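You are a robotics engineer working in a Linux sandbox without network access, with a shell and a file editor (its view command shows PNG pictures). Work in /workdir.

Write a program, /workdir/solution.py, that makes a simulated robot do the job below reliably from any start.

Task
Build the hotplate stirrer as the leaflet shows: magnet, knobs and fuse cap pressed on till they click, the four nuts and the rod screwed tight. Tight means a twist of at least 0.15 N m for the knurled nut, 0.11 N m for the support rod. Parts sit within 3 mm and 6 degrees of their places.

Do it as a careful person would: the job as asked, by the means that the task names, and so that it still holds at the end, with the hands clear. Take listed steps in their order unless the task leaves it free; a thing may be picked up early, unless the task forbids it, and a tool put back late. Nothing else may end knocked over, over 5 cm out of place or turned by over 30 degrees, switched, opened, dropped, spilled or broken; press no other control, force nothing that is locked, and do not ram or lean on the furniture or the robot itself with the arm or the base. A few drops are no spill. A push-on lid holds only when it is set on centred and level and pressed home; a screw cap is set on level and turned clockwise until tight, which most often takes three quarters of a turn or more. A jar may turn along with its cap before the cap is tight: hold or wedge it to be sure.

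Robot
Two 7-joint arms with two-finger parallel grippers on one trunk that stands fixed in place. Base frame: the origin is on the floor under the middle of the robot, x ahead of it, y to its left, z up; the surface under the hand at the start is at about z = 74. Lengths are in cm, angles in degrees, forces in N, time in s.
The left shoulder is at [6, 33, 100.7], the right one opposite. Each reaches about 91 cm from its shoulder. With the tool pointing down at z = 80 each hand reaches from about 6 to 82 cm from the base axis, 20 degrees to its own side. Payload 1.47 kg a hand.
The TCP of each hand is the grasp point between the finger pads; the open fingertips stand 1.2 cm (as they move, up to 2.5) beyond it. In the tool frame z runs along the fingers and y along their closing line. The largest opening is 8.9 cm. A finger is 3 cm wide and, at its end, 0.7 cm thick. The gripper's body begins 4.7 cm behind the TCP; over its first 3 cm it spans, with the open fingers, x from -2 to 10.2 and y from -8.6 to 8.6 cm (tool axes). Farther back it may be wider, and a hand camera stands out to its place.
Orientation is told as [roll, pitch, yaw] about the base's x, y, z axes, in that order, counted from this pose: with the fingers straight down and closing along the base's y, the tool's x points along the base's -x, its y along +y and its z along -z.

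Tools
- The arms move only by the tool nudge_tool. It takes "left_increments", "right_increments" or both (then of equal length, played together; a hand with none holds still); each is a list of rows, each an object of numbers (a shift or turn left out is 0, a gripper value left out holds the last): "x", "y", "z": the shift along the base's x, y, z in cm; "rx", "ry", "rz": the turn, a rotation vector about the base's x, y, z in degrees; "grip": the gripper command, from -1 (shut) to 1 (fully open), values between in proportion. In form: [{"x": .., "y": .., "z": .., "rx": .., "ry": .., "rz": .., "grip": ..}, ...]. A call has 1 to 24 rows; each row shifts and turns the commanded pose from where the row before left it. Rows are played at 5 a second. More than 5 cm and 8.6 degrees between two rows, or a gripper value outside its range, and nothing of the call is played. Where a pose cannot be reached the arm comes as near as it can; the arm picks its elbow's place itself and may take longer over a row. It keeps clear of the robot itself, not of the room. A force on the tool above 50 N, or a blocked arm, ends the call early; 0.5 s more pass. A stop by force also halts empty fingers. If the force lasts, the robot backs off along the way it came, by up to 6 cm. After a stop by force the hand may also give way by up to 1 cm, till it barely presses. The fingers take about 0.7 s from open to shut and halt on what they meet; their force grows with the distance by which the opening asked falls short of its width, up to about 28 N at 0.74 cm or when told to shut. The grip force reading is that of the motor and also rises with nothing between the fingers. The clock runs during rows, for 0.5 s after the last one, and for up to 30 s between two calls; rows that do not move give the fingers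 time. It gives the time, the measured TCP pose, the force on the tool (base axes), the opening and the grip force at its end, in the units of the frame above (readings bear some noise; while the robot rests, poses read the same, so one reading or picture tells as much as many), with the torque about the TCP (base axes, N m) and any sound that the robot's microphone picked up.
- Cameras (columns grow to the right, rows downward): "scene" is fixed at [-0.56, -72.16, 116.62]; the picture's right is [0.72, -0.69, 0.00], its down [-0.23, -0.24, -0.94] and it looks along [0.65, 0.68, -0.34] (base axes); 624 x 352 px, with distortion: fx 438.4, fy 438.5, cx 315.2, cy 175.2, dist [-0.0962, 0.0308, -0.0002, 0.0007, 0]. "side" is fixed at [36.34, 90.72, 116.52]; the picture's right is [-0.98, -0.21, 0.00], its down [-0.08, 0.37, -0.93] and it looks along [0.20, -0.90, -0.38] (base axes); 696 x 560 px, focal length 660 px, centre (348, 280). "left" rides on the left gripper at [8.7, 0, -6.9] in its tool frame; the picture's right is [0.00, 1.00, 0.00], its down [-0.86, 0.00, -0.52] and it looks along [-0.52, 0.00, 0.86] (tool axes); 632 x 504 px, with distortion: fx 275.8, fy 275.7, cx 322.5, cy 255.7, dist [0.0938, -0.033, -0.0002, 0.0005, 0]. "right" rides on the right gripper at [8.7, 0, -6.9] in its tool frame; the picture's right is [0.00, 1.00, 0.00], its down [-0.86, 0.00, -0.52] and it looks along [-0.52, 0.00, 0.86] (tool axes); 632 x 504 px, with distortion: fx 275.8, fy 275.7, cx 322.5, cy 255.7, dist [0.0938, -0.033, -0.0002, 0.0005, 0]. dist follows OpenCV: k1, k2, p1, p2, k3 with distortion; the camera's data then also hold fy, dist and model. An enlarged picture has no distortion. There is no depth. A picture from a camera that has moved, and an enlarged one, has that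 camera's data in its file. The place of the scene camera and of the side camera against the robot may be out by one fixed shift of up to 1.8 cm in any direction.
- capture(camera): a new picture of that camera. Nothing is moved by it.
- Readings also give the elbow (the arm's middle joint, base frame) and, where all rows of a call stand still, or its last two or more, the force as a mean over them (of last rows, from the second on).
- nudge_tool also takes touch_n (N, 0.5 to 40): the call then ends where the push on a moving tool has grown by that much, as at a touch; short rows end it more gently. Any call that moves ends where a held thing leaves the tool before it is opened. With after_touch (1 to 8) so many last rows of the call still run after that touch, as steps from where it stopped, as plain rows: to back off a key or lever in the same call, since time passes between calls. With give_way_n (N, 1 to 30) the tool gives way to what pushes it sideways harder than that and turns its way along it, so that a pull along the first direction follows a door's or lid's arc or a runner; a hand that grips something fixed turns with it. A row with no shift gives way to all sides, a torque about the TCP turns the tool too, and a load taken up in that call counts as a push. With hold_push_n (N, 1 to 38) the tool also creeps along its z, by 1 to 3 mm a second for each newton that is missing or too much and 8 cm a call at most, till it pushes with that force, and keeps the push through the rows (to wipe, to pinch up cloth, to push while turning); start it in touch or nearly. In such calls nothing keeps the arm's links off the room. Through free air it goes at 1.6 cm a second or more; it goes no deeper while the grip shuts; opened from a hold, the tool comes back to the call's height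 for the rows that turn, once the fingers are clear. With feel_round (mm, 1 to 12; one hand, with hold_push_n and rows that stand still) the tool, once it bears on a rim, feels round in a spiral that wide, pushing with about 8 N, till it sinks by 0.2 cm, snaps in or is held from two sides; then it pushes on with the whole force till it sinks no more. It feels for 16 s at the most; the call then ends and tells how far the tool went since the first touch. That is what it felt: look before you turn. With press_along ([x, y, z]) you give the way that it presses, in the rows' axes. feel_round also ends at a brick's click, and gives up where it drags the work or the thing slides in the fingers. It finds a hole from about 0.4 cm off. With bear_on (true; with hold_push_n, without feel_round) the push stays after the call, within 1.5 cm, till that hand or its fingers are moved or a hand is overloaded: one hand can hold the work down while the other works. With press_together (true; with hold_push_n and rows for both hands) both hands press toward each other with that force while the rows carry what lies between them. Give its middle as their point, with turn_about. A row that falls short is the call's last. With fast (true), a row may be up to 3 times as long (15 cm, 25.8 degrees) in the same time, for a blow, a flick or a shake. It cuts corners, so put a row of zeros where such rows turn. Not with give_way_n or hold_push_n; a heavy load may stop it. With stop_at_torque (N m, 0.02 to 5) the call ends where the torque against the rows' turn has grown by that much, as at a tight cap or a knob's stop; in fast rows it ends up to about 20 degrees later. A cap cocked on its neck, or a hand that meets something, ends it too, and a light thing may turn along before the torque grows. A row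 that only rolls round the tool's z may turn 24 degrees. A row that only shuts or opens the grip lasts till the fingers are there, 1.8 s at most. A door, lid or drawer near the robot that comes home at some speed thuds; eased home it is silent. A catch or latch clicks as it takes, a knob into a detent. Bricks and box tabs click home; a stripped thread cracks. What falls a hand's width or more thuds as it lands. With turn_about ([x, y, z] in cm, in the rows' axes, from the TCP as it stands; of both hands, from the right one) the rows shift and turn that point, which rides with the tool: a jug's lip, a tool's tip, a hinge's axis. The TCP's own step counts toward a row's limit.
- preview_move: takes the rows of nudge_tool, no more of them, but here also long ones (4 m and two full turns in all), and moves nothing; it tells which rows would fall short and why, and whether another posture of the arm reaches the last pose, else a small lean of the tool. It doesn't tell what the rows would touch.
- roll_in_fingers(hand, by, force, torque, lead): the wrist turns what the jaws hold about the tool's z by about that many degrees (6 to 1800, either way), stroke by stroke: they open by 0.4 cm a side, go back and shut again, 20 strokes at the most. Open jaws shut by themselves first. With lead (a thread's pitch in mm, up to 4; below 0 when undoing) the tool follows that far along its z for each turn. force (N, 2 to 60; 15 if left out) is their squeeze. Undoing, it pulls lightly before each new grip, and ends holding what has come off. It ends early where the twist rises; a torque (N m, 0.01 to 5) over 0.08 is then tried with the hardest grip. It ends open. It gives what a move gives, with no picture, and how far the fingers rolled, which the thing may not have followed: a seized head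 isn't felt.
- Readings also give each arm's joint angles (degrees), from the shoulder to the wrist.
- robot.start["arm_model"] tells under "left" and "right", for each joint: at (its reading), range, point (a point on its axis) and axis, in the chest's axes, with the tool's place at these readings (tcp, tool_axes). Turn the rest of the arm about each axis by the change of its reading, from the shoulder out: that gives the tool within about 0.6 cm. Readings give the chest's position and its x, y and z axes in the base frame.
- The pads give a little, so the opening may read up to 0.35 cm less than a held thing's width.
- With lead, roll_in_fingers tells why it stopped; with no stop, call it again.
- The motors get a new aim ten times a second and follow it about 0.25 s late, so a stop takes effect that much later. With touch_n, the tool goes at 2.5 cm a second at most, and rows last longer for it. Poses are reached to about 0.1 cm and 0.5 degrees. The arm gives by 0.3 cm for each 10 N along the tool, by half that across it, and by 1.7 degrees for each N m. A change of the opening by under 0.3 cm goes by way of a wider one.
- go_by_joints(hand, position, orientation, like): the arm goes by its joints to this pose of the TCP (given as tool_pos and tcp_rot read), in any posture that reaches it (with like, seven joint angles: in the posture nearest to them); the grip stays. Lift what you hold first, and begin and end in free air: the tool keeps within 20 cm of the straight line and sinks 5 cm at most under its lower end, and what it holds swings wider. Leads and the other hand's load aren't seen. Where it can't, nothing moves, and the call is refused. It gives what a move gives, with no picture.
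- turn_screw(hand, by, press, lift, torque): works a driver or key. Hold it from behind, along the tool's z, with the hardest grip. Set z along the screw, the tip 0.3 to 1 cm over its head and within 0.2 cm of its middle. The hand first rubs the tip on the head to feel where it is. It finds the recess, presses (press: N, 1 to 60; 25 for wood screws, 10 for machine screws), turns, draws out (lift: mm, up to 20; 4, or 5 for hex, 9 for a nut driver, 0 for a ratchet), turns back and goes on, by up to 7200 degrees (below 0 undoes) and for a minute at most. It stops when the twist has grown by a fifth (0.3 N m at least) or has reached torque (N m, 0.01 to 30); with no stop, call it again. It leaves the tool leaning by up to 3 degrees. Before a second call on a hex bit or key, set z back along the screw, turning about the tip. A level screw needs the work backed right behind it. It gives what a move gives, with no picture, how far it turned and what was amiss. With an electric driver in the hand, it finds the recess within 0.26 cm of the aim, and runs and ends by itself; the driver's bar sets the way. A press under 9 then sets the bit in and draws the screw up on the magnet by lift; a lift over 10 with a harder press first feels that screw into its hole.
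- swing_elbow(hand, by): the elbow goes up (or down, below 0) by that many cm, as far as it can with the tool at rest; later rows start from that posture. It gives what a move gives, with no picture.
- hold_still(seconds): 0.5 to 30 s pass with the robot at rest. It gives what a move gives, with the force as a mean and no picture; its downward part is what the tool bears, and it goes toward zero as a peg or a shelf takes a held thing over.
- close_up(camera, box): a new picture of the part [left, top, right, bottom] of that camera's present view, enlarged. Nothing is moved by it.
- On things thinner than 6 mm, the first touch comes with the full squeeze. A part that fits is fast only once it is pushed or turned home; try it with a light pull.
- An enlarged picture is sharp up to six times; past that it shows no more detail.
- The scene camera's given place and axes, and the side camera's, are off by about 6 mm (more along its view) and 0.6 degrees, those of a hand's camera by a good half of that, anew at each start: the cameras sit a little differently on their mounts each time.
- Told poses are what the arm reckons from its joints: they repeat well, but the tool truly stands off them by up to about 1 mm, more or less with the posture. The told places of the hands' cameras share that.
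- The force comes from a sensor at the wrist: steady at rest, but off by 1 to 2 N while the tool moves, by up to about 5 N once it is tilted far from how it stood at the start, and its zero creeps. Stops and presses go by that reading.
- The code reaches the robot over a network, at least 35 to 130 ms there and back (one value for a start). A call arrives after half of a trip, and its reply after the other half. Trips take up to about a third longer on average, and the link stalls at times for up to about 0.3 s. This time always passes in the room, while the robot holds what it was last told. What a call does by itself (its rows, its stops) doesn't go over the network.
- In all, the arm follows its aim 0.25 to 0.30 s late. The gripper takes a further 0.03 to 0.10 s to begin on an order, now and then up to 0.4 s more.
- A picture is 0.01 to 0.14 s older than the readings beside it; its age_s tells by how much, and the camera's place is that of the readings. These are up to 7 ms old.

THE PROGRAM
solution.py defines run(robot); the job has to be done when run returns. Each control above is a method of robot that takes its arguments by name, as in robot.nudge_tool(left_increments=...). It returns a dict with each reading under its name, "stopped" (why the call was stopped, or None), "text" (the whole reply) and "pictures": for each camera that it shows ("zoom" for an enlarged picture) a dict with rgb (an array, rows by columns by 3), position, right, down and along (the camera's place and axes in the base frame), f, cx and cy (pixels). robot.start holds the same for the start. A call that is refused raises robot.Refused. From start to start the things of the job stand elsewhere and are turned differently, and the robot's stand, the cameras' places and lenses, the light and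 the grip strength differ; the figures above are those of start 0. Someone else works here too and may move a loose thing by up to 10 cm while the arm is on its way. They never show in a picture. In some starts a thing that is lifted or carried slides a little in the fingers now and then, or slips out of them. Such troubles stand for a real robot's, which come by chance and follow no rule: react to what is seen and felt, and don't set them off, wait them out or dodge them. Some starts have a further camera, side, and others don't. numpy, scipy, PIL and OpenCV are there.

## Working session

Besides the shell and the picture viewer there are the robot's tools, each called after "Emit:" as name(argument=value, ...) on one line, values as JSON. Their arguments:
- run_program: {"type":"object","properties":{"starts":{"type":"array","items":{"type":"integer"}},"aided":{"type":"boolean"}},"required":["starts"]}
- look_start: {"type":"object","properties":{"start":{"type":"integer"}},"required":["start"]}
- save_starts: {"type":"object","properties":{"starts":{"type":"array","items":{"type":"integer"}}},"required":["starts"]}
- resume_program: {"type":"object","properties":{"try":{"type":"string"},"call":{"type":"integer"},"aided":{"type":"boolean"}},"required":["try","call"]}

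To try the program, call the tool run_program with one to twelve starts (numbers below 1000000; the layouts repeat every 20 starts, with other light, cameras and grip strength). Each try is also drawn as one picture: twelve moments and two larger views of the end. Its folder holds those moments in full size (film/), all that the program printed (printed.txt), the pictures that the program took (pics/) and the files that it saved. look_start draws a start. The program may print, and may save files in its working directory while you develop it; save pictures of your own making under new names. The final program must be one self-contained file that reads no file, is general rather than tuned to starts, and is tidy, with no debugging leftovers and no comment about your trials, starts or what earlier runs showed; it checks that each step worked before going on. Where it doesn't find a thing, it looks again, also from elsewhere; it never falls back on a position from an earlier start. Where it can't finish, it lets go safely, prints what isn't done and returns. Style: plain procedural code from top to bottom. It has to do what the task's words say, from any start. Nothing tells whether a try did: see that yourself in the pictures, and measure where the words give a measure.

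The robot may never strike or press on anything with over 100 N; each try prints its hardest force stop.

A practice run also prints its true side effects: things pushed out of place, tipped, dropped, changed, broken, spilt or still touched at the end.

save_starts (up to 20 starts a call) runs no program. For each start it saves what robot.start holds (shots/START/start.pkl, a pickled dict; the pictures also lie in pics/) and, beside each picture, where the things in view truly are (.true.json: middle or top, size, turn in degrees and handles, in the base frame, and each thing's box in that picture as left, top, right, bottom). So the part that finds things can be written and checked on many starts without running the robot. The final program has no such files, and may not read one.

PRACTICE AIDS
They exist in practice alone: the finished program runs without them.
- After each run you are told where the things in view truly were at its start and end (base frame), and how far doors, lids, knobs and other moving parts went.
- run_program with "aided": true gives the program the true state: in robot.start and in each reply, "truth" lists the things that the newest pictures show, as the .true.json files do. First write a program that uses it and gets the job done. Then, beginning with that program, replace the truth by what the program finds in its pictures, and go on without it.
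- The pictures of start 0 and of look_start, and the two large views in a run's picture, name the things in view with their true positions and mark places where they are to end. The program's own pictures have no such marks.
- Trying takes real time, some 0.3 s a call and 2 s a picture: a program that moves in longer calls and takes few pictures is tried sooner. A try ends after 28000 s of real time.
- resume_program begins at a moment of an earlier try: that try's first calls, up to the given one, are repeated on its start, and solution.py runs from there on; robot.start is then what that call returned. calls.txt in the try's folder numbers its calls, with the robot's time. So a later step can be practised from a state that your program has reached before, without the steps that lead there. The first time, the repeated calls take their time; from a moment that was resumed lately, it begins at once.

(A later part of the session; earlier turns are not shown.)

View /workdir/runs/024_start127/film.png

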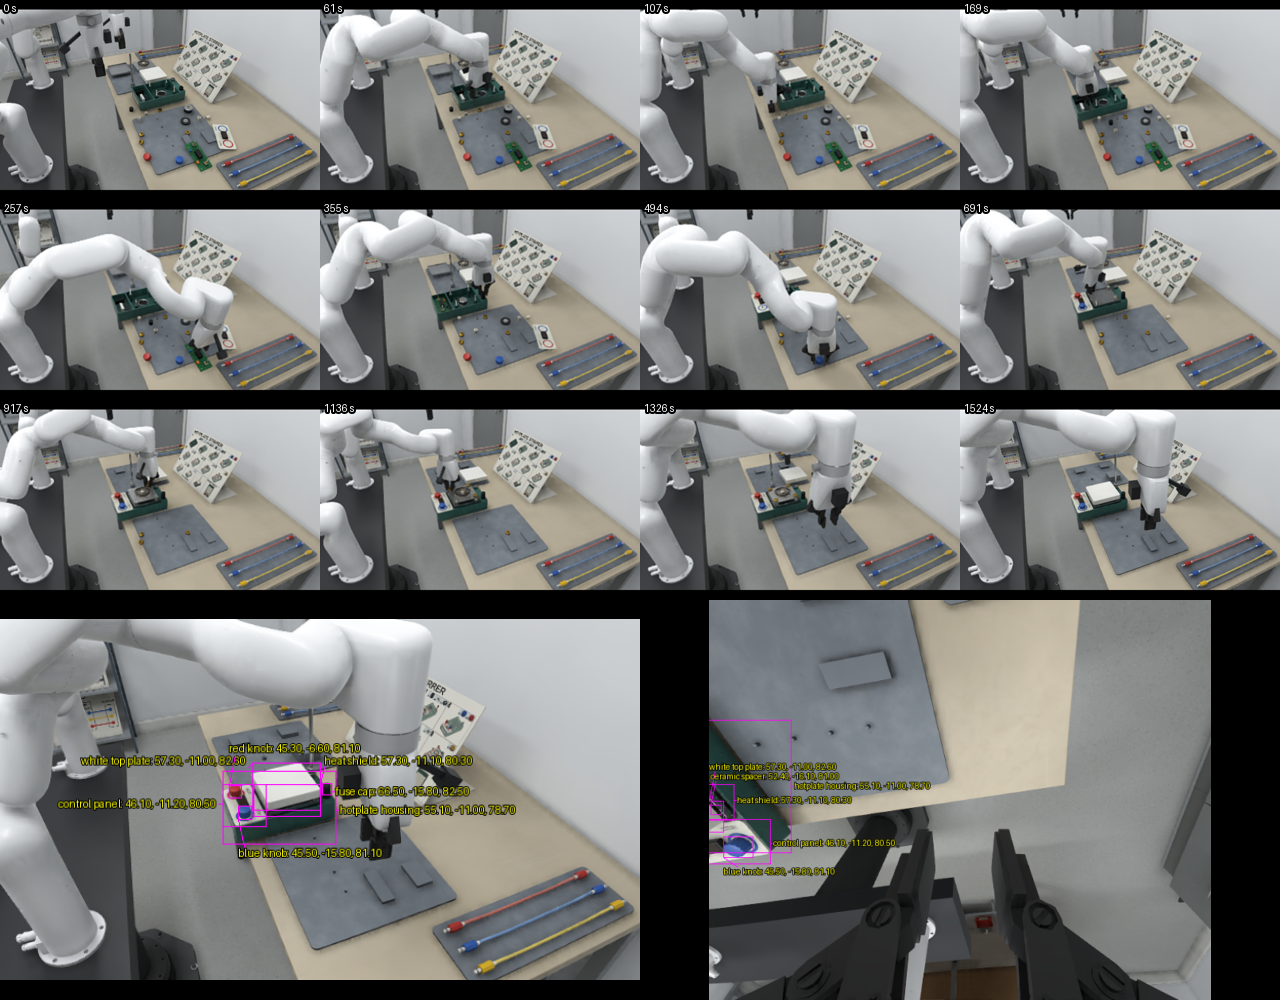

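```bash
cd /workdir; cat > sec.sh <<'EOF'
#!/bin/bash
# sec.sh run_start from_call to_call [width]
awk -v a=$2 -v b=$3 '{n=substr($1,2)+0; if (n>=a && n<=b) print}' /workdir/runs/$1/trace.txt | sed -E 's/ q\[[^]]*\]//g; s/ T\[[^]]*\]//g; s/   \. nudge//; s/^\[([0-9]+) ([0-9]+) [0-9]+\]/\1/; s/\x27//g; s/, /,/g; s/hold_push_n/HP/; s/press_together: True/PT/; s/turn_about/ta/; s/stopped in row/STOP/' | cut -c1-${4:-230}
EOF
chmod +x sec.sh; for s in 120 122; do echo == $s; n=$(grep "carry_top" runs/024_start$s/trace.txt | head -1 | sed -E 's/^\[([0-9]+).*/\1/'); m=$(grep "left the hands" runs/024_start$s/trace.txt | head -1 | sed -E 's/^\[([0-9]+).*/\1/'); ./sec.sh 024_start$s $n $((m-2)) 260; done
```

```text
== 120
754 inspect #94 top [62.24 21.48 77.37] yaw 86.9 tilt 0.0 support 0.95 moved [-0.04  0.07  0.17] TRUE [62.2,21.4,77.4] -3 T0
754 carry_top top
754 plate_way left [0.   7.92 3.81] z[ 0.   -0.17 -0.98] x[ 1. -0.  0.] right [ 0.   -7.92  3.81] z[ 0.    0.17 -0.98] x[ 1. -0. -0.] cpu 2.8
755  7  l [62.68,30.13,82.99] [10.0,0.2,176.8] F[0.3,-0.5,-1.2] w0.00/22  
756  1  l [62.71,30.11,83.01] [10.1,-0.2,177.1] F[0.6,-0.3,-1.2] w0.00/23  
757  24  r [58.97,10.78,104.1] [-10.0,0.2,177.0] F[-0.5,0.8,0.6] w0.00/23  
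758  10  r [61.69,12.88,82.77] [-9.9,-0.1,177.0] F[-0.8,1.2,0.0] w0.00/23  
759  1  r [61.82,12.94,83.1] [-9.9,-0.1,177.0] F[-0.7,1.2,0.2] w0.00/22  
760  1  r [61.71,12.94,83.06] [-9.9,-0.1,177.0] F[-0.9,1.5,0.1] w0.00/23  
761  1  r [61.87,12.85,83.05] [-9.9,-0.1,176.6] F[-0.4,1.2,0.1] w0.00/23  
762  10 {touch_n: 4} l [62.73,30.02,80.12] [10.0,-0.1,177.0] F[0.4,-0.3,-0.8] w0.00/22 r [61.84,12.85,80.0] [-9.9,-0.1,176.6] F[-0.9,1.4,0.1] w0.00/23  
763  4  l [62.7,29.36,80.11] [10.0,-0.1,177.0] F[0.3,-0.4,-0.7] w0.00/23 r [61.84,13.47,80.0] [-9.9,-0.1,176.6] F[-0.5,1.4,0.5] w0.00/23  
764  4 {HP: 14,PT,ta: [0.4,8.0,-2.3]} l [62.77,29.39,80.16] [9.2,0.1,177.9] F[0.63,9.31,-0.36] w0.00/22 r [62.3,13.9,80.11] [-9.5,0.2,176.5] F[-2.62,-8.96,3.45] w0.00/22  
765  14 {HP: 14,PT,ta: [-0.1,7.6,-2.4]} l [61.82,23.57,88.65] [9.3,-0.1,178.3] F[0.9,11.8,-2.2] w0.00/23 r [61.36,8.14,88.22] [-8.9,0.0,176.6] F[-1.6,-10.9,-2.1] w0.00/23  
766  14 {HP: 14,PT,ta: [-0.1,7.5,-2.2]} l [56.04,6.4,88.74] [8.9,-0.5,-179.5] F[-0.2,13.7,-2.6] w0.00/23 r [56.07,-9.02,88.8] [-9.1,0.0,178.9] F[-0.5,-13.0,-1.6] w0.00/23  
767  6 {HP: 14,PT,ta: [-0.3,7.5,-2.4]} l [49.98,8.52,88.25] [9.0,-0.7,-179.0] F[-0.2,14.8,-2.1] w0.00/22 r [50.2,-6.89,88.2] [-9.2,-0.4,179.5] F[0.2,-14.1,-2.0] w0.00/23  
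769 lower_plate #95 top [49.95  0.81 85.41] yaw 1.0 tilt 2.8 support 0.68 moved [ 0.18  0.17 -0.05] TRUE [50.0,0.8,85.5] 0 T2
769 lower_plate #96 housing [47.77  0.83 78.56] yaw -0.3 tilt 0.1 support 0.52 moved [ 0.01  0.13 -0.  ] TRUE [48.0,0.7,78.7] -1 T0
770  4 {HP: 14,PT,ta: [-0.2,7.7,-2.4]} l [49.87,8.57,86.68] [10.0,2.2,179.9] F[0.2,14.2,-2.4] w0.00/23 r [49.81,-6.87,86.84] [-8.5,2.4,178.4] F[-0.6,-13.0,-1.6] w0.00/22  
771  14 {HP: 14,PT,ta: [0.0,7.7,-2.5],touch_n: 4} l [49.89,8.72,85.53] [10.9,4.7,179.5] F[0.0,1.7,-1.2] w0.00/23 r [49.65,-6.85,85.79] [-7.2,4.8,178.1] F[-0.9,-0.8,-1.2] w0.00/22 STOP 12 (left hand): the force on the tool changed by as much as was asked; the  
772  4 {HP: 14,PT,ta: [0.2,7.7,-2.6]} l [49.98,8.6,86.12] [11.2,6.7,-179.4] F[-2.9,13.7,-3.0] w0.00/23 r [49.9,-6.75,86.73] [-5.5,7.0,178.5] F[-3.7,-12.9,-1.5] w0.00/22  
773  14 {HP: 14,PT,ta: [0.2,7.5,-2.8],touch_n: 4} l [50.06,8.74,85.63] [12.0,9.3,-179.5] F[-0.5,1.7,-0.8] w0.00/23 r [49.95,-6.77,86.36] [-4.3,9.6,178.3] F[-0.9,-1.6,-1.0] w0.00/23 STOP 9 (left hand): the force on the tool changed by as much as was asked; the 
774  4 {HP: 14,PT,ta: [0.4,7.6,-2.8]} l [49.54,8.73,85.98] [12.4,11.7,-178.8] F[3.7,12.7,-3.2] w0.00/22 r [49.37,-6.58,86.95] [-3.0,12.2,177.9] F[0.9,-11.4,-0.8] w0.00/23  
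775  14 {HP: 14,PT,ta: [0.5,7.4,-2.9],touch_n: 4} l [49.4,8.86,85.8] [12.6,13.3,-178.2] F[0.6,1.3,-2.0] w0.00/23 r [49.15,-6.62,87.01] [-2.3,13.7,178.0] F[-1.2,-1.0,-1.1] w0.00/23 STOP 2 (right hand): the force on the tool changed by as much as was asked; the 
776  2 {HP: 14,PT,ta: [0.6,7.5,-3.0]} l [49.46,8.92,85.79] [13.3,15.5,-177.2] F[0.4,11.0,-3.0] w0.00/23 r [49.3,-6.3,87.1] [-0.8,15.6,178.5] F[-1.3,-10.6,-1.2] w0.00/23  
777  14 {HP: 14,PT,ta: [0.6,7.3,-3.0],touch_n: 4} l [49.5,9.09,85.73] [14.2,18.1,-176.9] F[0.0,2.4,-0.9] w0.00/22 r [49.26,-6.3,86.93] [0.7,18.1,179.1] F[-0.9,-1.5,-0.9] w0.00/23 STOP 5 (left hand): the force on the tool changed by as much as was asked; the c 
778  3 {HP: 14,PT,ta: [0.8,7.4,-2.9]} l [49.27,8.63,85.72] [14.8,20.2,-175.7] F[-0.8,14.9,0.3] w0.00/22 r [49.21,-6.51,87.18] [2.1,20.8,179.6] F[1.8,-9.0,-0.9] w0.00/23  
779  14 {HP: 14,PT,ta: [0.8,7.2,-3.0],touch_n: 4} l [49.23,8.65,85.74] [15.2,21.3,-175.3] F[0.1,0.5,-0.7] w0.00/22 r [49.14,-6.34,87.35] [2.4,21.7,-179.9] F[-0.9,1.5,0.1] w0.00/22 STOP 2 (left hand): the force on the tool changed by as much as was asked; the c
780  2 {HP: 14,PT,ta: [0.9,7.1,-3.1]} l [49.27,8.53,85.64] [16.1,23.6,-174.8] F[-4.5,12.6,4.6] w0.00/22 r [49.09,-5.1,87.11] [3.3,24.5,-179.7] F[-1.1,1.4,0.0] w0.00/22  
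781  3  l [49.26,8.64,85.63] [16.4,23.9,-174.9] F[-0.1,4.0,1.0] w0.00/23 r [49.11,-5.76,87.2] [3.3,24.6,-179.8] F[-0.8,1.5,0.0] w0.00/22  
== 122
723 inspect #77 top [66.75 23.8  77.33] yaw 1.9 tilt 0.0 support 1.00 moved [-0.01 -0.02  0.15] TRUE [66.9,23.8,77.4] 2 T0
723 carry_top top
723 plate_way left [0.   7.92 3.81] z[ 0.   -0.17 -0.98] x[ 1. -0.  0.] right [-1.51 -8.93  2.92] z[ 0.26  0.38 -0.89] x[0.82 0.4  0.41] cpu 2.1
724  20  l [66.54,32.39,83.03] [10.1,0.1,-178.0] F[1.1,-0.2,0.2] w0.00/21  
725  1  l [66.53,32.35,83.03] [10.1,0.1,-178.1] F[0.8,0.1,0.1] w0.00/21  
726  1  l [66.39,32.44,82.92] [10.1,0.1,-178.0] F[1.3,-0.1,0.3] w0.00/21  
727  1  l [66.54,32.44,83.06] [10.1,0.1,-178.1] F[1.2,0.2,0.2] w0.00/21  
728  24  r [65.6,14.07,104.05] [-13.6,24.2,-152.1] F[-0.7,0.0,0.4] w0.00/23  
729  10  r [65.58,14.09,82.11] [-13.6,24.2,-152.7] F[-0.9,0.1,0.2] w0.00/23  
730  10 {touch_n: 4} l [66.51,32.45,80.03] [9.8,-0.2,-178.1] F[1.4,0.1,0.2] w0.00/20 r [65.5,14.14,79.09] [-13.6,24.2,-152.6] F[-0.8,0.3,0.0] w0.00/22  
731  4  l [66.57,31.8,80.03] [9.8,-0.2,-178.2] F[1.2,0.0,0.2] w0.00/21 r [65.56,14.8,79.21] [-13.6,24.2,-152.6] F[-1.0,0.3,0.2] w0.00/23  
732  4 {HP: 14,PT,ta: [1.2,9.0,-1.5]} l [66.44,31.67,80.09] [8.9,0.0,-177.1] F[1.68,9.54,0.39] w0.00/20 r [66.01,15.21,79.16] [-13.0,24.0,-153.0] F[-2.05,-9.48,2.22] w0.00/22  
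733  14 {HP: 14,PT,ta: [0.7,8.6,-1.5]} l [65.61,25.71,88.6] [8.9,-0.3,-178.0] F[1.9,12.2,-1.4] w0.00/20 r [64.86,9.29,87.6] [-12.7,23.7,-153.9] F[-1.7,-11.8,-1.2] w0.00/23  
734  14 {HP: 14,PT,ta: [0.9,8.5,-1.4]} l [61.46,6.78,88.82] [8.9,-0.2,178.9] F[2.1,12.4,-1.7] w0.00/21 r [59.57,-9.59,87.99] [-13.0,23.9,-157.0] F[-1.8,-12.7,-0.8] w0.00/23  
735  8 {HP: 14,PT,ta: [1.5,8.5,-1.5]} l [52.55,8.82,88.21] [8.8,-0.2,180.0] F[1.7,12.9,-1.4] w0.00/20 r [50.99,-7.54,87.47] [-13.0,23.8,-155.7] F[-1.3,-12.7,-1.4] w0.00/23  
737 lower_plate #78 top [52.49  0.95 85.46] yaw -0.7 tilt 2.0 support 0.71 moved [ 0.18 -0.02 -0.09] TRUE [52.6,1.1,85.5] -1 T2
737 lower_plate #79 housing [50.42  1.13 78.64] yaw -1.9 tilt 0.1 support 0.40 moved [0.07 0.11 0.  ] TRUE [50.5,1.0,78.7] -2 T0
738  4 {HP: 14,PT,ta: [1.5,8.5,-1.7]} l [52.78,8.88,86.85] [8.0,1.2,178.6] F[2.2,13.3,-1.3] w0.00/21 r [50.91,-7.45,85.79] [-13.7,25.7,-157.2] F[-1.9,-13.2,-1.5] w0.00/23  
739  14 {HP: 14,PT,ta: [1.7,8.5,-1.5],touch_n: 4} l [52.51,8.84,86.38] [6.4,2.8,178.5] F[1.0,0.2,0.5] w0.00/21 r [50.73,-7.48,85.2] [-13.8,27.9,-157.8] F[-1.6,-1.2,1.2] w0.00/22 STOP 8 (right hand): the force on the tool changed by as much as was asked; the  
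740  3 {HP: 14,PT,ta: [1.8,8.6,-1.4]} l [52.7,7.54,86.97] [5.5,4.4,178.0] F[1.1,0.1,0.1] w0.00/20 r [50.91,-7.18,85.3] [-14.0,29.1,-159.0] F[-6.5,-14.9,0.1] w0.00/22  
741  3  l [52.79,8.21,86.95] [5.6,4.4,178.0] F[0.9,0.1,0.3] w0.00/21 r [50.94,-7.19,85.32] [-14.1,29.3,-158.7] F[-2.2,-6.2,-2.6] w0.00/23  
```

```bash
cd /workdir; cat > tmp/t_stats.py <<'EOF'
import sys,re,glob,numpy as np
np.set_printoptions(precision=2,suppress=True,linewidth=200)
pat=re.compile(r'\] (\w+) #(\d+) ([a-z ]+) \[([^\]]*)\] yaw (\S+) tilt (\S+) support (\S+) moved \[([^\]]*)\] (?:TRUE \[([^\]]*)\] (\S+) T(\S+))?')
for d in sorted(glob.glob('/workdir/runs/%s_*'%sys.argv[1])):
    rows=[]
    for l in open(d+'/trace.txt'):
        m=pat.search(l)
        if m and m[3]==sys.argv[2] and m[9]:
            p=np.array(m[4].split(),float); t=np.array(m[9].split(','),float)
            rows.append((m[1],p-t,float(m[7])))
    print(d[-3:],' '.join('%s(%.2f %.2f|%.2f)'%(r[0][0],r[1][0],r[1][1],r[2]) for r in rows[int(sys.argv[3]):]))
EOF
python3 tmp/t_stats.py 024 housing -9; echo; python3 tmp/t_stats.py 024 heater 0; echo;  python3 tmp/t_stats.py 024 top 0
```

```text
120 t(0.00 0.00|0.43) t(0.06 0.02|0.77) t(0.10 0.05|0.78) t(0.01 -0.02|0.91) t(-0.11 -0.08|0.82) t(-0.24 0.00|0.84) l(-0.23 0.13|0.52) l(-0.23 0.12|0.53) t(-0.21 0.10|0.76)
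121 i(0.09 -0.09|0.73) i(0.13 -0.04|0.80) t(0.03 0.05|0.86) t(0.09 0.06|0.81)
122 t(-0.03 -0.01|0.89) t(0.02 -0.16|0.76) t(0.00 -0.03|0.88) t(-0.19 -0.11|0.92) t(-0.15 -0.08|0.71) l(-0.08 0.13|0.40) l(-0.12 0.11|0.45) l(-0.12 0.15|0.46) t(0.05 0.08|0.77)
123 t(-0.01 0.00|0.61) t(-0.09 0.05|0.84) t(-0.03 0.16|0.55) t(-0.01 0.17|0.42) t(-0.06 0.07|0.78) t(-0.19 0.03|0.57) t(-0.27 0.04|0.86) l(-0.15 -0.01|0.56) t(0.05 -0.05|0.85)
124 i(0.05 -0.02|0.75) i(0.19 -0.05|0.73) t(0.06 0.12|0.84) t(0.15 -0.20|0.82) t(0.15 -0.13|0.87) t(0.15 -0.12|0.85) t(-0.06 -0.13|0.84) t(-0.03 -0.24|0.80) t(-0.07 -0.11|0.82)
125 t(0.10 0.00|0.84) t(0.09 -0.03|0.68) t(0.08 -0.15|0.66) t(0.14 0.06|0.90) t(0.10 0.10|0.86) t(0.08 0.01|0.89) t(0.05 0.10|0.74) t(0.06 0.05|0.88) l(0.08 0.21|0.71)
126 i(4.43 -0.01|0.35) i(0.10 0.24|0.65) t(0.04 0.34|0.84) t(-0.02 0.35|0.79) t(-0.01 0.37|0.79) t(0.15 0.31|0.45) t(0.18 0.06|0.69)
127 t(0.02 0.05|0.80) t(0.04 0.00|0.89) t(0.04 0.10|0.94) t(0.00 -0.01|0.84) t(0.01 -0.05|0.56) t(-0.01 0.05|0.87) t(-0.01 0.05|0.83) l(-0.15 0.07|0.59) t(0.01 0.02|1.00)
128 t(-0.04 -0.07|0.74) t(-0.07 0.00|0.90) t(0.05 0.01|0.87) t(0.04 0.11|0.88) t(0.01 0.11|0.50) t(-0.19 -0.08|0.80) t(-0.02 -0.11|0.81) l(-0.13 -0.06|0.65) t(0.08 0.08|0.75)
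129 t(-0.02 0.08|0.63) t(-0.04 0.11|0.68) t(-0.18 -0.03|0.86) t(-0.09 0.11|0.83) t(-0.13 0.19|0.71) t(-0.07 0.04|0.84) t(0.20 -0.04|0.60) l(0.07 -0.09|0.56) t(0.22 -0.01|0.76)
130 t(0.02 -0.10|0.76) t(0.00 -0.10|0.78) t(0.09 -0.01|0.90) t(-0.03 -0.06|0.57) t(0.12 -0.13|0.84) t(0.06 -0.06|0.83) t(0.00 0.01|0.70) l(-0.03 0.12|0.42) t(-0.14 0.13|0.83)
133 t(0.09 0.04|0.85) t(0.01 0.04|0.74) t(0.03 -0.01|0.89) t(-0.03 -0.03|0.65) t(-0.03 0.04|0.82) t(0.05 -0.13|0.84) t(0.07 0.01|0.73) l(-0.07 0.01|0.96) t(-0.11 -0.13|0.72)

120 i(0.01 0.05|0.85) c(-0.04 0.05|0.86) s(0.00 0.09|0.88)
121 
122 i(-0.09 -0.05|0.85) c(0.02 0.02|0.87) s(0.03 0.09|0.89)
123 i(0.02 -0.09|0.85) c(-0.03 -0.05|0.86) s(0.06 0.04|0.67)
124 
125 i(-0.01 0.18|0.88) c(0.04 0.06|0.66) s(0.14 0.10|0.87)
126 
127 i(-0.09 0.15|0.70) c(-0.02 0.20|0.88) s(-0.04 0.20|0.90)
128 i(0.00 0.08|0.67) c(0.00 0.05|0.90) s(0.07 0.02|0.89)
129 i(-0.10 -0.04|0.67) c(-0.09 0.00|0.90) s(-0.09 0.01|0.89)
130 i(0.04 0.05|0.85) c(0.03 0.03|0.83) s(0.00 0.07|0.86)
133 i(-0.08 0.04|0.63) c(-0.05 -0.02|0.81) s(-0.07 -0.01|0.80)

120 i(0.04 0.08|0.95) l(-0.05 0.01|0.68) i(0.05 0.08|0.99) l(-0.02 0.04|0.73) s(-0.07 0.14|1.00)
121 
122 i(-0.15 0.00|1.00) l(-0.11 -0.15|0.71) i(-0.14 -0.02|0.99) l(-0.23 0.16|0.42) i(-0.04 -0.06|1.00) l(-0.24 0.00|0.53) s(-0.30 0.03|0.78)
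123 i(0.03 -0.05|0.98) l(-0.13 0.07|0.71) s(-0.03 0.03|0.99)
124 
125 i(-0.02 0.15|0.91) l(-0.08 -0.02|0.55) i(0.03 0.04|0.99) i(0.00 0.06|0.99) i(-0.01 0.07|1.00) i(0.07 -0.25|0.87) i(0.04 0.05|0.99) i(0.05 0.06|0.92) i(0.03 -0.06|0.77) i(0.04 0.07|1.00) i(0.04 0.07|1.00) i(0.05 0.07|0.99) i(-0.05 -0.06|0.63)
126 
127 i(-0.07 0.21|0.84) l(-0.17 0.08|0.68) s(-0.20 0.07|1.00)
128 i(0.08 -0.01|0.95) i(-3.28 -6.74|0.24) i(-0.06 -0.11|0.79) i(0.15 -0.11|0.79) l(0.16 -0.11|0.63) s(0.08 -0.02|0.92)
129 i(-0.12 -0.10|0.81) l(-0.02 -0.06|0.84) s(0.00 -0.25|1.00)
130 i(0.01 0.06|1.00) l(-0.09 -0.03|0.76) s(-0.07 0.03|1.00)
133 i(-0.19 0.06|0.87) l(-0.07 0.07|0.92) s(-0.12 0.15|0.72)
```

```bash
cd /workdir; for s in 123 127 129 130 133 125 128; do echo == $s; n=$(grep "lower_plate" runs/024_start$s/trace.txt | head -1 | sed -E 's/^\[([0-9]+).*/\1/'); ./sec.sh 024_start$s $n $((n+3)) 200 | sed -E 's/w0.00\/[0-9]+//g; s/\{HP.*ta: \[[^]]*\]//'; done
```

```text
== 123
780 lower_plate #83 top [43.37 13.27 85.35] yaw 4.2 tilt 0.8 support 0.71 moved [ 0.09 -0.   -0.11] TRUE [43.5,13.2,85.4] 4 T1
780 lower_plate #84 housing [41.25 13.29 78.63] yaw 1.8 tilt 0.1 support 0.56 moved [ 0.11 -0.05  0.  ] TRUE [41.4,13.3,78.7] 2 T0
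781  4 } l [43.15,20.61,86.96] [-1.0,0.4,-179.0] F[0.0,15.0,-1.9]  r [42.61,4.49,85.85] [-8.6,26.8,-139.1] F[0.6,-13.5,-1.8]   
782  14 ,touch_n: 4} l [43.09,20.67,85.7] [-1.3,1.4,-178.5] F[0.1,3.0,-1.8]  r [42.8,4.36,84.38] [-8.3,27.5,-138.8] F[-0.7,-1.7,-0.1]  STOP 14 (left hand):
783  3  l [43.08,21.16,85.79] [-1.1,1.5,-178.7] F[-0.1,0.7,-0.9]  r [42.76,3.93,84.49] [-8.4,27.8,-138.7] F[0.0,0.4,0.1]   
== 127
746 lower_plate #81 top [ 57.43 -11.12  85.5 ] yaw 1.5 tilt 0.6 support 0.68 moved [ 0.18 -0.22 -0.12] TRUE [57.6,-11.2,85.5] 2 T1
746 lower_plate #82 housing [ 54.95 -11.03  78.6 ] yaw 1.2 tilt 0.1 support 0.59 moved [-0.14 -0.08 -0.01] TRUE [55.1,-11.1,78.7] 1 T0
747  4 } l [56.95,-2.81,86.58] [9.3,-0.9,-178.1] F[-1.0,14.6,-0.8]  r [55.76,-19.11,86.49] [-12.6,11.1,-167.1] F[0.2,-13.1,-2.6]   
748  14 ,touch_n: 4} l [56.96,-2.77,85.23] [9.1,-1.3,-178.1] F[-1.3,2.0,-0.1]  r [55.89,-19.22,85.27] [-12.3,11.0,-167.1] F[-0.8,-1.0,-0.2]  STOP 14 (right
749  3  l [57.0,-2.17,85.25] [9.3,-1.3,-178.1] F[-0.5,-0.2,0.0]  r [55.86,-19.79,85.26] [-12.6,11.0,-166.9] F[-0.6,1.2,-0.9]   
== 129
777 lower_plate #84 top [51.78  2.24 85.46] yaw 3.5 tilt 0.5 support 0.84 moved [ 0.32 -0.06 -0.07] TRUE [51.8,2.3,85.4] 4 T0
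777 lower_plate #85 housing [49.27  2.11 78.65] yaw 2.7 tilt 0.1 support 0.56 moved [-0.13 -0.16  0.01] TRUE [49.2,2.2,78.7] 3 T0
778  5 } l [50.91,9.62,86.94] [-0.8,-0.7,-177.4] F[-1.6,14.3,-2.3]  r [50.21,-5.82,86.54] [-12.7,10.7,-165.9] F[0.5,-13.8,-1.6]   
779  14 ,touch_n: 4} l [50.89,9.74,85.61] [-0.5,-0.6,-177.1] F[-1.6,1.9,-0.3]  r [50.18,-5.89,85.3] [-12.3,10.5,-166.2] F[-1.4,-1.8,-0.2]  STOP 13 (left ha
780  3  l [50.98,10.23,85.63] [-0.2,-0.6,-177.2] F[-0.9,0.0,-0.9]  r [50.21,-6.39,85.31] [-12.5,10.6,-166.0] F[-0.7,0.0,-0.2]   
== 130
789 lower_plate #84 top [47.71 -9.63 85.56] yaw 2.6 tilt 2.2 support 0.76 moved [ 0.1  -0.05 -0.01] TRUE [47.8,-9.6,85.6] 3 T2
789 lower_plate #85 housing [45.47 -9.48 78.61] yaw 0.6 tilt 0.2 support 0.42 moved [-0.03  0.11 -0.05] TRUE [45.5,-9.6,78.7] 1 T0
790  4 } l [47.59,-1.41,86.88] [-2.0,1.8,-178.1] F[0.0,14.4,-0.8]  r [47.7,-17.63,86.66] [-10.7,1.3,-179.6] F[1.3,-14.4,-1.1]   
791  14 ,touch_n: 4} l [47.5,-1.66,85.66] [-3.2,3.7,-178.8] F[0.7,-0.4,0.7]  r [47.66,-17.71,85.14] [-11.7,3.1,-179.8] F[1.0,0.0,0.3]  STOP 14 (right hand
792  3  l [47.55,-0.9,85.65] [-3.1,3.7,-178.6] F[0.3,-0.2,0.5]  r [47.69,-18.34,85.12] [-11.8,3.1,-179.8] F[0.6,0.8,-0.1]   
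== 133
722 lower_plate #84 top [54.13 -4.23 85.79] yaw 3.1 tilt 2.4 support 0.92 moved [0.28 0.06 0.09] TRUE [54.2,-4.3,85.7] 3 T2
722 lower_plate #85 housing [55.83 -4.19 78.74] yaw -178.2 tilt 0.0 support 0.96 moved [-0.14  0.1   0.01] TRUE [55.9,-4.2,78.7] -178 T0
723  5 } l [53.36,3.33,86.75] [6.6,-0.9,-177.6] F[0.0,13.7,-1.8]  r [52.5,-13.04,85.81] [-12.9,25.2,-153.7] F[-0.6,-14.7,-0.9]   
724  14 ,touch_n: 4} l [53.37,3.19,85.73] [3.9,-0.6,-178.0] F[-0.5,1.2,-0.8]  r [52.48,-13.22,84.33] [-15.2,26.3,-155.4] F[-0.9,-2.4,0.8]  STOP 14 (right h
725  3  l [53.51,3.75,85.86] [4.3,-0.6,-178.0] F[-0.1,-0.5,0.0]  r [52.51,-13.74,84.3] [-15.3,26.3,-155.3] F[0.1,-0.3,0.0]   
== 125
873 lower_plate #92 top [51.82  2.78 85.41] yaw 7.4 tilt 3.2 support 0.55 moved [ 0.15 -0.33 -0.15] TRUE [51.9,2.8,85.6] 8 T2
873 lower_plate #93 housing [49.58  3.11 78.66] yaw 5.4 tilt 0.1 support 0.71 moved [0.03 0.16 0.01] TRUE [49.5,2.9,78.7] 5 T0
874  5 } l [50.73,11.34,86.95] [-1.7,2.4,-174.2] F[-1.0,14.1,-1.7]  r [51.2,-5.27,86.22] [-9.9,16.8,-147.4] F[-0.5,-14.9,-0.9]   
875  14 ,touch_n: 4} l [50.75,10.86,86.52] [-2.3,6.1,-174.3] F[-0.4,-0.4,-0.5]  r [51.38,-5.15,85.53] [-9.4,20.6,-147.0] F[-1.9,-3.1,0.6]  STOP 9 (right ha
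876  3 } l [50.92,9.76,87.05] [-3.0,9.1,-175.0] F[-0.4,-0.1,-0.6]  r [51.4,-4.9,85.66] [-8.5,23.1,-147.7] F[-3.8,-16.4,-1.3]   
== 128
870 lower_plate #88 top [58.26  3.69 85.3 ] yaw 4.5 tilt 2.0 support 0.63 moved [ 0.15  0.   -0.08] TRUE [58.1,3.8,85.5] 4 T3
870 lower_plate #89 housing [55.87  3.54 78.61] yaw 4.7 tilt 0.2 support 0.65 moved [-0.12  0.05  0.01] TRUE [56.0,3.6,78.7] 4 T0
871  4 } l [56.11,11.36,86.8] [-2.4,1.1,170.3] F[-1.4,14.4,-2.1]  r [58.59,-4.57,86.69] [-10.2,1.7,-176.5] F[1.2,-14.1,-0.9]   
872  14 ,touch_n: 4} l [56.05,11.32,85.71] [-4.3,2.2,170.5] F[-0.7,1.6,-0.1]  r [58.46,-4.68,85.25] [-11.2,3.4,-176.7] F[-0.3,-0.9,-0.6]  STOP 13 (left ha
873  3  l [55.91,11.83,85.71] [-4.0,2.4,170.4] F[-0.2,0.0,-0.1]  r [58.59,-5.26,85.36] [-11.4,3.4,-176.7] F[0.0,0.3,0.0]   
```

```bash
cd /workdir; for s in 120 122 125 128; do echo == $s; grep -h "#[0-9]* top" runs/024_start$s/trace.txt | cut -c1-170 | head -5; done; n=$(grep "carry_top" runs/024_start128/trace.txt | head -1 | sed -E 's/^\[([0-9]+).*/\1/'); ./sec.sh 024_start128 $n $((n+17)) 220 | sed -E 's/w0.00\/[0-9]+//g; s/\{HP.*ta: \[[^]]*\]//' | tail -12;  n=$(grep "carry_top" runs/024_start128/trace.txt | head -2 | tail -1| sed -E 's/^\[([0-9]+).*/\1/'); ./sec.sh 024_start128 $n 849 220 | sed -E 's/w0.00\/[0-9]+//g; s/\{HP.*ta: \[[^]]*\]//' | (head -3; tail -8)
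```

```text
== 120
[754 1303 3595] inspect #94 top [62.24 21.48 77.37] yaw 86.9 tilt 0.0 support 0.95 moved [-0.04  0.07  0.17] TRUE [62.2, 21.4, 77.4] -3 T0
[769 1334 3657] lower_plate #95 top [49.95  0.81 85.41] yaw 1.0 tilt 2.8 support 0.68 moved [ 0.18  0.17 -0.05] TRUE [50.0, 0.8, 85.5] 0 T2
[789 1364 3767] inspect #97 top [50.05  0.38 82.92] yaw -0.2 tilt 4.4 support 0.99 moved [-0.02 -0.96 -0.87] TRUE [50.0, 0.3, 82.9] 0 T4
[801 1386 3824] lower_plate #98 top [49.98  0.34 85.25] yaw -0.1 tilt 2.0 support 0.73 moved [ 0.02 -0.04 -0.02] TRUE [50.0, 0.3, 85.3] -1 T1
[807 1398 3853] seen_home #100 top [49.83  0.94 82.58] yaw -0.7 tilt 0.2 support 1.00 moved [-0.06  0.13  0.06] TRUE [49.9, 0.8, 82.6] -1 T0
== 122
[723 1263 3345] inspect #77 top [66.75 23.8  77.33] yaw 1.9 tilt 0.0 support 1.00 moved [-0.01 -0.02  0.15] TRUE [66.9, 23.8, 77.4] 2 T0
[737 1296 3408] lower_plate #78 top [52.49  0.95 85.46] yaw -0.7 tilt 2.0 support 0.71 moved [ 0.18 -0.02 -0.09] TRUE [52.6, 1.1, 85.5] -1 T2
[749 1314 3458] inspect #80 top [52.76  1.58 83.29] yaw 88.6 tilt 9.8 support 0.99 moved [ 0.03  1.   -0.51] TRUE [52.9, 1.6, 83.3] -2 T9
[762 1336 3511] lower_plate #81 top [52.57  1.36 84.75] yaw -2.4 tilt 7.9 support 0.42 moved [-0.03  0.31 -0.41] TRUE [52.8, 1.2, 85.1] -2 T1
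[772 1351 3554] inspect #83 top [52.56  0.94 82.59] yaw -1.7 tilt 0.0 support 1.00 moved [-0.06 -0.23 -1.73] TRUE [52.6, 1.0, 82.6] -2 T0
== 125
[859 1585 3918] inspect #91 top [65.18 22.85 77.36] yaw 1.4 tilt 0.0 support 0.91 moved [-0.02 -0.    0.11] TRUE [65.2, 22.7, 77.4] 1 T0
[873 1620 3985] lower_plate #92 top [51.82  2.78 85.41] yaw 7.4 tilt 3.2 support 0.55 moved [ 0.15 -0.33 -0.15] TRUE [51.9, 2.8, 85.6] 8 T2
[885 1642 4039] inspect #94 top [51.73  3.94 83.27] yaw 5.6 tilt 9.6 support 0.99 moved [-0.27  1.14 -0.52] TRUE [51.7, 3.9, 83.3] 5 T9
[891 1653 4062] inspect #95 top [51.7   3.96 83.31] yaw 5.7 tilt 9.6 support 0.99 moved [-0.03  0.03  0.04] TRUE [51.7, 3.9, 83.3] 5 T9
[897 1665 4084] inspect #96 top [51.69  3.97 83.31] yaw 5.7 tilt 9.9 support 1.00 moved [-0.01  0.   -0.  ] TRUE [51.7, 3.9, 83.3] 5 T9
== 128
[794 1460 3860] inspect #84 top [73.58 21.49 77.34] yaw 0.3 tilt 1.7 support 0.95 moved [ 0.06 -0.1   0.1 ] TRUE [73.5, 21.5, 77.4] 0 T0
[815 1507 3948] inspect #85 top [69.82 17.26 92.62] yaw 83.8 tilt 9.9 support 0.24 moved [-2.28  1.48  6.59] TRUE [73.1, 24.0, 77.4] -4 T0
[835 1546 4009] inspect #86 top [73.04 23.89 77.34] yaw 85.7 tilt 0.0 support 0.79 moved [-0.06 -0.13  0.09] TRUE [73.1, 24.0, 77.4] -4 T0
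[858 1592 4092] inspect #87 top [58.25  3.49 82.49] yaw 4.9 tilt 2.0 support 0.79 moved [ 0.38 -0.28 -3.3 ] TRUE [58.1, 3.6, 82.6] 5 T0
[870 1614 4140] lower_plate #88 top [58.26  3.69 85.3 ] yaw 4.5 tilt 2.0 support 0.63 moved [ 0.15  0.   -0.08] TRUE [58.1, 3.8, 85.5] 4 T3
804  4 } l [72.21,29.45,80.08] [-0.7,1.6,165.7] F[-1.61,8.97,1.35]  r [74.08,12.6,79.7] [-34.5,15.9,158.6] F[-0.56,-8.74,1.67]   
805  14 } l [71.18,20.05,88.74] [-0.1,0.1,166.2] F[-0.3,0.4,0.0]  r [72.32,10.53,88.44] [-34.6,13.4,160.0] F[-0.7,0.1,0.4]   
806  3  l [71.08,20.6,88.68] [0.0,0.1,166.2] F[-0.1,-0.1,-0.3]  r [72.49,9.99,88.42] [-34.6,13.4,160.0] F[-0.7,0.4,0.3]   
807  4  l [70.98,20.62,94.63] [0.0,0.1,166.2] F[-0.4,0.1,-0.7]  r [72.5,9.96,94.37] [-34.5,13.4,160.0] F[-0.2,0.0,0.1]   
808  24  r [56.63,-56.77,104.04] [-0.3,0.1,111.8] F[0.4,-0.5,0.1]   
809  1  r [56.63,-56.77,104.0] [-0.2,0.2,111.8] F[0.44,0.17,0.0]   
809 TROUBLE in build_in RuntimeError(the top plate has left the hands)
809 recover
809 let_go
810  1  l [70.98,20.61,94.65] [0.0,0.1,166.4] F[-0.21,-0.01,-0.22] w0.82/0  
811  4  l [71.04,20.65,98.56] [0.0,0.1,166.4] F[-0.1,-0.1,-0.5] w0.82/0  
811 build_in (top,2.11,0,7.45,9.33,4)
835 inspect #86 top [73.04 23.89 77.34] yaw 85.7 tilt 0.0 support 0.79 moved [-0.06 -0.13  0.09] TRUE [73.1,24.0,77.4] -4 T0
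835 carry_top top
835 plate_way left [-1.27  7.86  3.97] z[ 0.  0. -1.] x[ 0.97 -0.26  0.  ] right [-1.48 -8.96  2.91] z[ 0.24  0.4  -0.88] x[0.82 0.39 0.41] cpu 3.1
```

```bash
cd /workdir; ./sec.sh 024_start128 794 805 250 | sed -E 's/w0.00\/[0-9]+//g; s/\{HP.*ta: \[[^]]*\]//' | grep -v "^79[5-9]\|^80[01]"; ./sec.sh 024_start128 842 850 250 | sed -E 's/w0.00\/[0-9]+//g; s/\{HP.*ta: \[[^]]*\]//'; grep "plate_way" runs/024*/trace.txt | cut -c10-200
```

```text
794 inspect #84 top [73.58 21.49 77.34] yaw 0.3 tilt 1.7 support 0.95 moved [ 0.06 -0.1   0.1 ] TRUE [73.5,21.5,77.4] 0 T0
794 carry_top top
794 plate_way left [-1.27  7.86  3.97] z[ 0.  0. -1.] x[ 0.97 -0.26  0.  ] right [ 0.28 -9.04  3.44] z[ 0.39  0.46 -0.8 ] x[ 0.9  -0.35  0.24] cpu 5.9
802  10 {touch_n: 4} l [72.14,30.11,80.01] [0.0,1.8,165.2] F[-0.1,0.1,-0.3]  r [73.78,11.82,79.71] [-35.1,15.5,158.9] F[-0.4,0.3,0.8]   
803  4  l [72.11,29.54,80.06] [0.0,1.8,165.3] F[-0.4,2.2,0.3]  r [73.75,12.42,79.68] [-35.1,15.5,158.9] F[-0.4,-1.0,0.5]   
804  4 } l [72.21,29.45,80.08] [-0.7,1.6,165.7] F[-1.61,8.97,1.35]  r [74.08,12.6,79.7] [-34.5,15.9,158.6] F[-0.56,-8.74,1.67]   
805  14 } l [71.18,20.05,88.74] [-0.1,0.1,166.2] F[-0.3,0.4,0.0]  r [72.32,10.53,88.44] [-34.6,13.4,160.0] F[-0.7,0.1,0.4]   
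842  1  r [70.9,14.35,82.18] [-14.9,23.8,-159.2] F[-0.4,0.0,0.2]   
843  1  r [70.85,14.43,82.06] [-14.4,24.0,-158.4] F[-0.3,0.0,0.3]   
844  10 {touch_n: 4} l [72.44,32.52,80.12] [0.1,0.0,160.8] F[-0.3,0.0,0.1]  r [70.82,14.4,78.98] [-14.4,24.0,-158.4] F[-0.4,0.2,0.1]   
845  4  l [72.43,31.97,80.15] [0.0,0.1,160.8] F[-0.3,1.4,0.2]  r [70.87,15.05,79.03] [-14.3,24.0,-158.4] F[-0.3,-0.3,0.4]   
846  4 } l [72.32,32.02,80.17] [-0.8,-0.2,161.5] F[-0.02,9.3,0.74]  r [71.37,15.21,79.03] [-14.0,23.8,-158.8] F[-1.68,-9.5,1.84]   
847  14 } l [71.01,26.29,88.7] [-0.9,-0.3,163.5] F[-0.2,11.5,-1.0]  r [70.52,9.49,87.38] [-14.0,23.8,-156.9] F[-0.6,-11.2,-1.7]   
848  14 } l [63.99,9.43,88.77] [-1.1,-0.5,170.5] F[-1.6,12.8,-1.8]  r [65.21,-7.34,87.84] [-14.0,23.9,-149.9] F[1.0,-12.0,-1.7]   
849  7 } l [56.11,10.34,88.51] [-0.1,0.0,170.9] F[-0.4,-0.3,-0.2]  r [57.37,-3.73,87.58] [-14.6,24.2,-147.9] F[-0.4,0.0,0.2]   
850  3  l [55.95,11.1,88.56] [-0.1,-0.1,171.0] F[-0.2,0.2,-0.2]  r [57.47,-4.47,87.53] [-14.6,24.2,-147.9] F[-0.6,0.0,0.1]   
start120/trace.txt:[754 1303 3598] plate_way left [0.   7.92 3.81] z[ 0.   -0.17 -0.98] x[ 1. -0.  0.] right [ 0.   -7.92  3.81] z[ 0.    0.17 -0.98] x[ 1. -0. -0.] cpu 2.8
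start120/trace.txt:[789 1364 3769] plate_way left [0.   7.92 3.81] z[ 0.   -0.17 -0.98] x[ 1. -0.  0.] right [ 0.   -7.92  3.81] z[ 0.    0.17 -0.98] x[ 1. -0. -0.] cpu 1.4
start122/trace.txt:[723 1263 3348] plate_way left [0.   7.92 3.81] z[ 0.   -0.17 -0.98] x[ 1. -0.  0.] right [-1.51 -8.93  2.92] z[ 0.26  0.38 -0.89] x[0.82 0.4  0.41] cpu 2.1
start122/trace.txt:[749 1314 3460] plate_way left [0.   7.5  3.97] z[ 0.  0. -1.] x[ 1. -0.  0.] right [ 0.   -7.92  3.81] z[ 0.    0.17 -0.98] x[ 1. -0. -0.] cpu 1.1
start122/trace.txt:[772 1351 3555] plate_way left [0.   7.92 3.81] z[ 0.   -0.17 -0.98] x[ 1. -0.  0.] right [ 0.   -7.92  3.81] z[ 0.    0.17 -0.98] x[ 1. -0. -0.] cpu 1.1
start123/trace.txt:[763 1374 3529] plate_way left [0.   7.5  3.97] z[ 0.  0. -1.] x[ 1. -0.  0.] right [-1.05 -9.21  2.89] z[ 0.22  0.42 -0.88] x[0.67 0.59 0.45] cpu 4.6
start125/trace.txt:[859 1585 3923] plate_way left [0.   7.5  3.97] z[ 0.  0. -1.] x[ 1. -0.  0.] right [-1.25 -8.78  3.33] z[ 0.13  0.29 -0.95] x[0.85 0.45 0.25] cpu 4.7
start125/trace.txt:[945 1759 4266] plate_way left [0.   7.5  3.97] z[ 0.  0. -1.] x[ 1. -0.  0.] right [ 0.   -7.92  3.81] z[ 0.    0.17 -0.98] x[ 1. -0. -0.] cpu 1.8
start127/trace.txt:[730 1317 3570] plate_way left [0.   7.92 3.81] z[ 0.   -0.17 -0.98] x[ 1. -0.  0.] right [-1.61 -8.44  3.39] z[ 0.15  0.26 -0.95] x[0.95 0.22 0.21] cpu 2.3
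start128/trace.txt:[794 1460 3866] plate_way left [-1.27  7.86  3.97] z[ 0.  0. -1.] x[ 0.97 -0.26  0.  ] right [ 0.28 -9.04  3.44] z[ 0.39  0.46 -0.8 ] x[ 0.9  -0.35  0.24] cpu 5.9
start128/trace.txt:[835 1546 4012] plate_way left [-1.27  7.86  3.97] z[ 0.  0. -1.] x[ 0.97 -0.26  0.  ] right [-1.48 -8.96  2.91] z[ 0.24  0.4  -0.88] x[0.82 0.39 0.41] cpu 3.1
start128/trace.txt:[858 1592 4093] plate_way left [-1.27  7.86  3.97] z[ 0.  0. -1.] x[ 0.97 -0.26  0.  ] right [ 0.   -7.92  3.81] z[ 0.    0.17 -0.98] x[ 1. -0. -0.] cpu 1.2
start129/trace.txt:[764 1302 3432] plate_way left [0.   7.5  3.97] z[ 0.  0. -1.] x[ 1. -0.  0.] right [-1.58 -8.47  3.38] z[ 0.14  0.28 -0.95] x[0.95 0.22 0.2 ] cpu 2.2
start130/trace.txt:[773 1394 3558] plate_way left [0.   7.5  3.97] z[ 0.  0. -1.] x[ 1. -0.  0.] right [ 0.   -7.92  3.81] z[ 0.    0.17 -0.98] x[ 1. -0. -0.] cpu 3.3
start133/trace.txt:[707 1232 3205] plate_way left [0.   7.92 3.81] z[ 0.   -0.17 -0.98] x[ 1. -0.  0.] right [-1.58 -8.85  2.96] z[ 0.29  0.35 -0.89] x[0.82 0.4  0.42] cpu 2.4
```

```bash
cd /workdir; ./sec.sh 024_start125 112 150 210 | grep -v "^[0-9]*  [0-9 {]" ; ./sec.sh 024_start125 200 262 210 | cut -c1-190 | awk 'NR<=34'
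```

```text
112 let_go
115 seen_home #9 fuse [61.34 -1.2  81.33] yaw 168.8 tilt 0.6 support 0.51 moved [-0.    0.05 -0.02] TRUE [61.3,-1.1,81.4] -25 T0
115 DONE fuse
115 build_in (board,-9.0,0,3.6,4.5,6)
120 inspect #10 board [ 53.08 -43.5   76.65] yaw 76.6 tilt 8.7 support 0.67 moved [ 0.09 -0.03  0.39] TRUE [53.0,-43.4,76.4] 77 T7
120 plan right cost 1.0 lean 0 drop 0.00 take [ 53.11 -43.7   77.99] w177 put [40.65  1.83 80.82] w310 cpu 0.7
120 pick board
129 lift
130 put_in (board,-9.0,0,3.6,4.5,6)
133 check_hold #11 board [40.49  1.89 81.99] yaw 5.0 tilt 1.3 support 0.65 moved [-0.1   0.05 -0.04] TRUE [40.6,1.9,81.8] 5 T2
134 track_housing #12 housing [49.42  2.65 78.67] yaw 6.2 tilt 0.0 support 0.38 moved [-0.19 -0.02  0.04] TRUE [49.5,2.9,78.7] 5 T0
134 TROUBLE in build_in RuntimeError(the housing is not where it was)
134 recover
134 set_down
139 let_go
141 set_housing
145 inspect #13 housing [49.52  2.77 78.67] yaw 4.9 tilt 0.0 support 0.79 moved [-0.09  0.1   0.04] TRUE [49.5,2.9,78.7] 5 T0
145 housing_place [0. 0.] cpu 0.4
145 build_in (board,-9.0,0,3.6,4.5,6)
149 inspect #14 board [ 53.07 -43.58  76.54] yaw 76.6 tilt 7.0 support 0.76 moved [-0.07 -0.02 -0.14] TRUE [53.1,-43.4,76.4] 77 T7
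149 plan right cost 1.2 lean 0 drop 0.00 take [ 52.98 -44.12  77.77] w87 put [40.15  1.96 80.77] w221 cpu 0.9
149 pick board
200  6  r [56.69,-56.68,103.98] [-0.3,0.1,-164.9] F[-0.6,-0.3,0.1] w5.13/0  
201  15  l [39.01,24.4,86.28] [-0.1,0.1,-164.5] F[-0.4,0.2,0.3] w1.29/0  
203  9  l [39.24,24.52,86.24] [-0.1,0.0,136.0] F[-0.7,0.0,0.0] w1.29/0  
204 inspect #22 cap [39.14 24.52 75.44] yaw -162.9 tilt 25.3 support 0.99 moved [0.01 0.06 0.14] TRUE [39.1,24.4,75.3] 166 T22
204 plan right cost 0.7 lean 0 drop 0.00 take [38.27 24.45 77.28] w82 put [61.26 -1.21 84.56] w77 cpu 0.0
204 pick cap
205  15  l [56.71,56.55,103.99] [0.2,-0.1,174.9] F[-0.8,-0.3,0.3] w1.29/0  
206  24  r [39.72,12.63,103.88] [13.4,-17.1,-34.8] F[-0.2,-1.2,0.0] w3.31/0  
207  4  r [36.96,23.74,103.92] [7.2,-23.9,-13.0] F[-0.5,-1.3,0.4] w3.31/0  
208  11  r [36.96,23.8,103.85] [7.4,-24.0,-13.1] F[-0.6,-1.7,0.7] w3.31/0  
208 ease right
209    . go_by 0 {hand: right,position: [32.5,16.3,104.0],orientation: [0.0,0.0,-20.3]} r [32.51,16.31,104.01] [0.0,0.1,-20.2] F[-0.5,-0.5,-0.1] w3.31/0  
210  10  r [36.69,24.36,80.43] [7.0,-24.5,-12.0] F[0.0,-1.6,0.5] w3.31/0  
211  1  r [36.83,24.27,80.43] [7.0,-24.5,-12.0] F[-0.3,-1.1,0.2] w3.31/0  
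212  1  r [36.81,24.35,80.42] [6.8,-24.0,-12.5] F[-0.5,-1.3,0.5] w3.31/0  
213  1  r [36.76,24.4,80.55] [7.0,-24.5,-12.0] F[-0.6,-1.2,0.5] w3.31/0  
214  11 {touch_n: 4} r [38.28,24.37,77.21] [7.0,-24.5,-12.1] F[-0.3,-1.1,0.6] w3.31/0  
215  1  r [38.25,24.37,77.23] [7.0,-24.5,-12.0] F[-0.6,-0.9,0.8] w3.31/0  
216  1  r [38.36,24.44,77.33] [6.8,-24.1,-11.9] F[-0.7,-1.5,0.6] w3.31/0  
217  1  r [38.21,24.46,77.22] [7.0,-24.5,-12.1] F[-0.3,-1.4,0.6] w3.31/0  
218  1  r [38.19,24.47,77.23] [7.0,-24.5,-12.0] F[-0.21,-1.21,0.68] w2.07/28  
218 lift
219  5 {touch_n: 9} r [38.17,24.47,79.26] [7.0,-24.5,-12.0] F[-0.1,-1.1,0.3] w2.07/27  
219 put_in (cap,11.31,-5,7.5,9.0,16)
220  19  r [38.07,24.61,94.86] [7.0,-24.5,-11.9] F[-0.6,-1.0,0.0] w0.00/21 STOP 8 (right hand): the held thing left the tool; the commanded pose is now the 
220 TROUBLE in build_in RuntimeError(the cap has left the fingers)
220 recover
220 let_go
221  1  r [38.24,24.56,94.78] [7.1,-24.4,-12.1] F[-0.38,-1.29,0.71] w0.81/0  
222  5  r [36.46,24.4,98.44] [7.1,-24.4,-12.1] F[-0.3,-1.4,0.2] w0.81/0  
222 build_in (cap,11.31,-5,7.5,9.0,16)
223  24  r [54.0,-45.23,103.22] [3.9,0.2,-88.1] F[-0.4,-0.7,0.2] w0.81/0  
224  5  r [56.92,-56.79,103.98] [0.1,-0.1,-100.9] F[-0.6,-0.3,-0.1] w0.81/0  
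225  14  l [38.9,24.69,104.03] [-0.1,0.1,146.0] F[-0.4,0.2,-0.2] w1.29/0  
```

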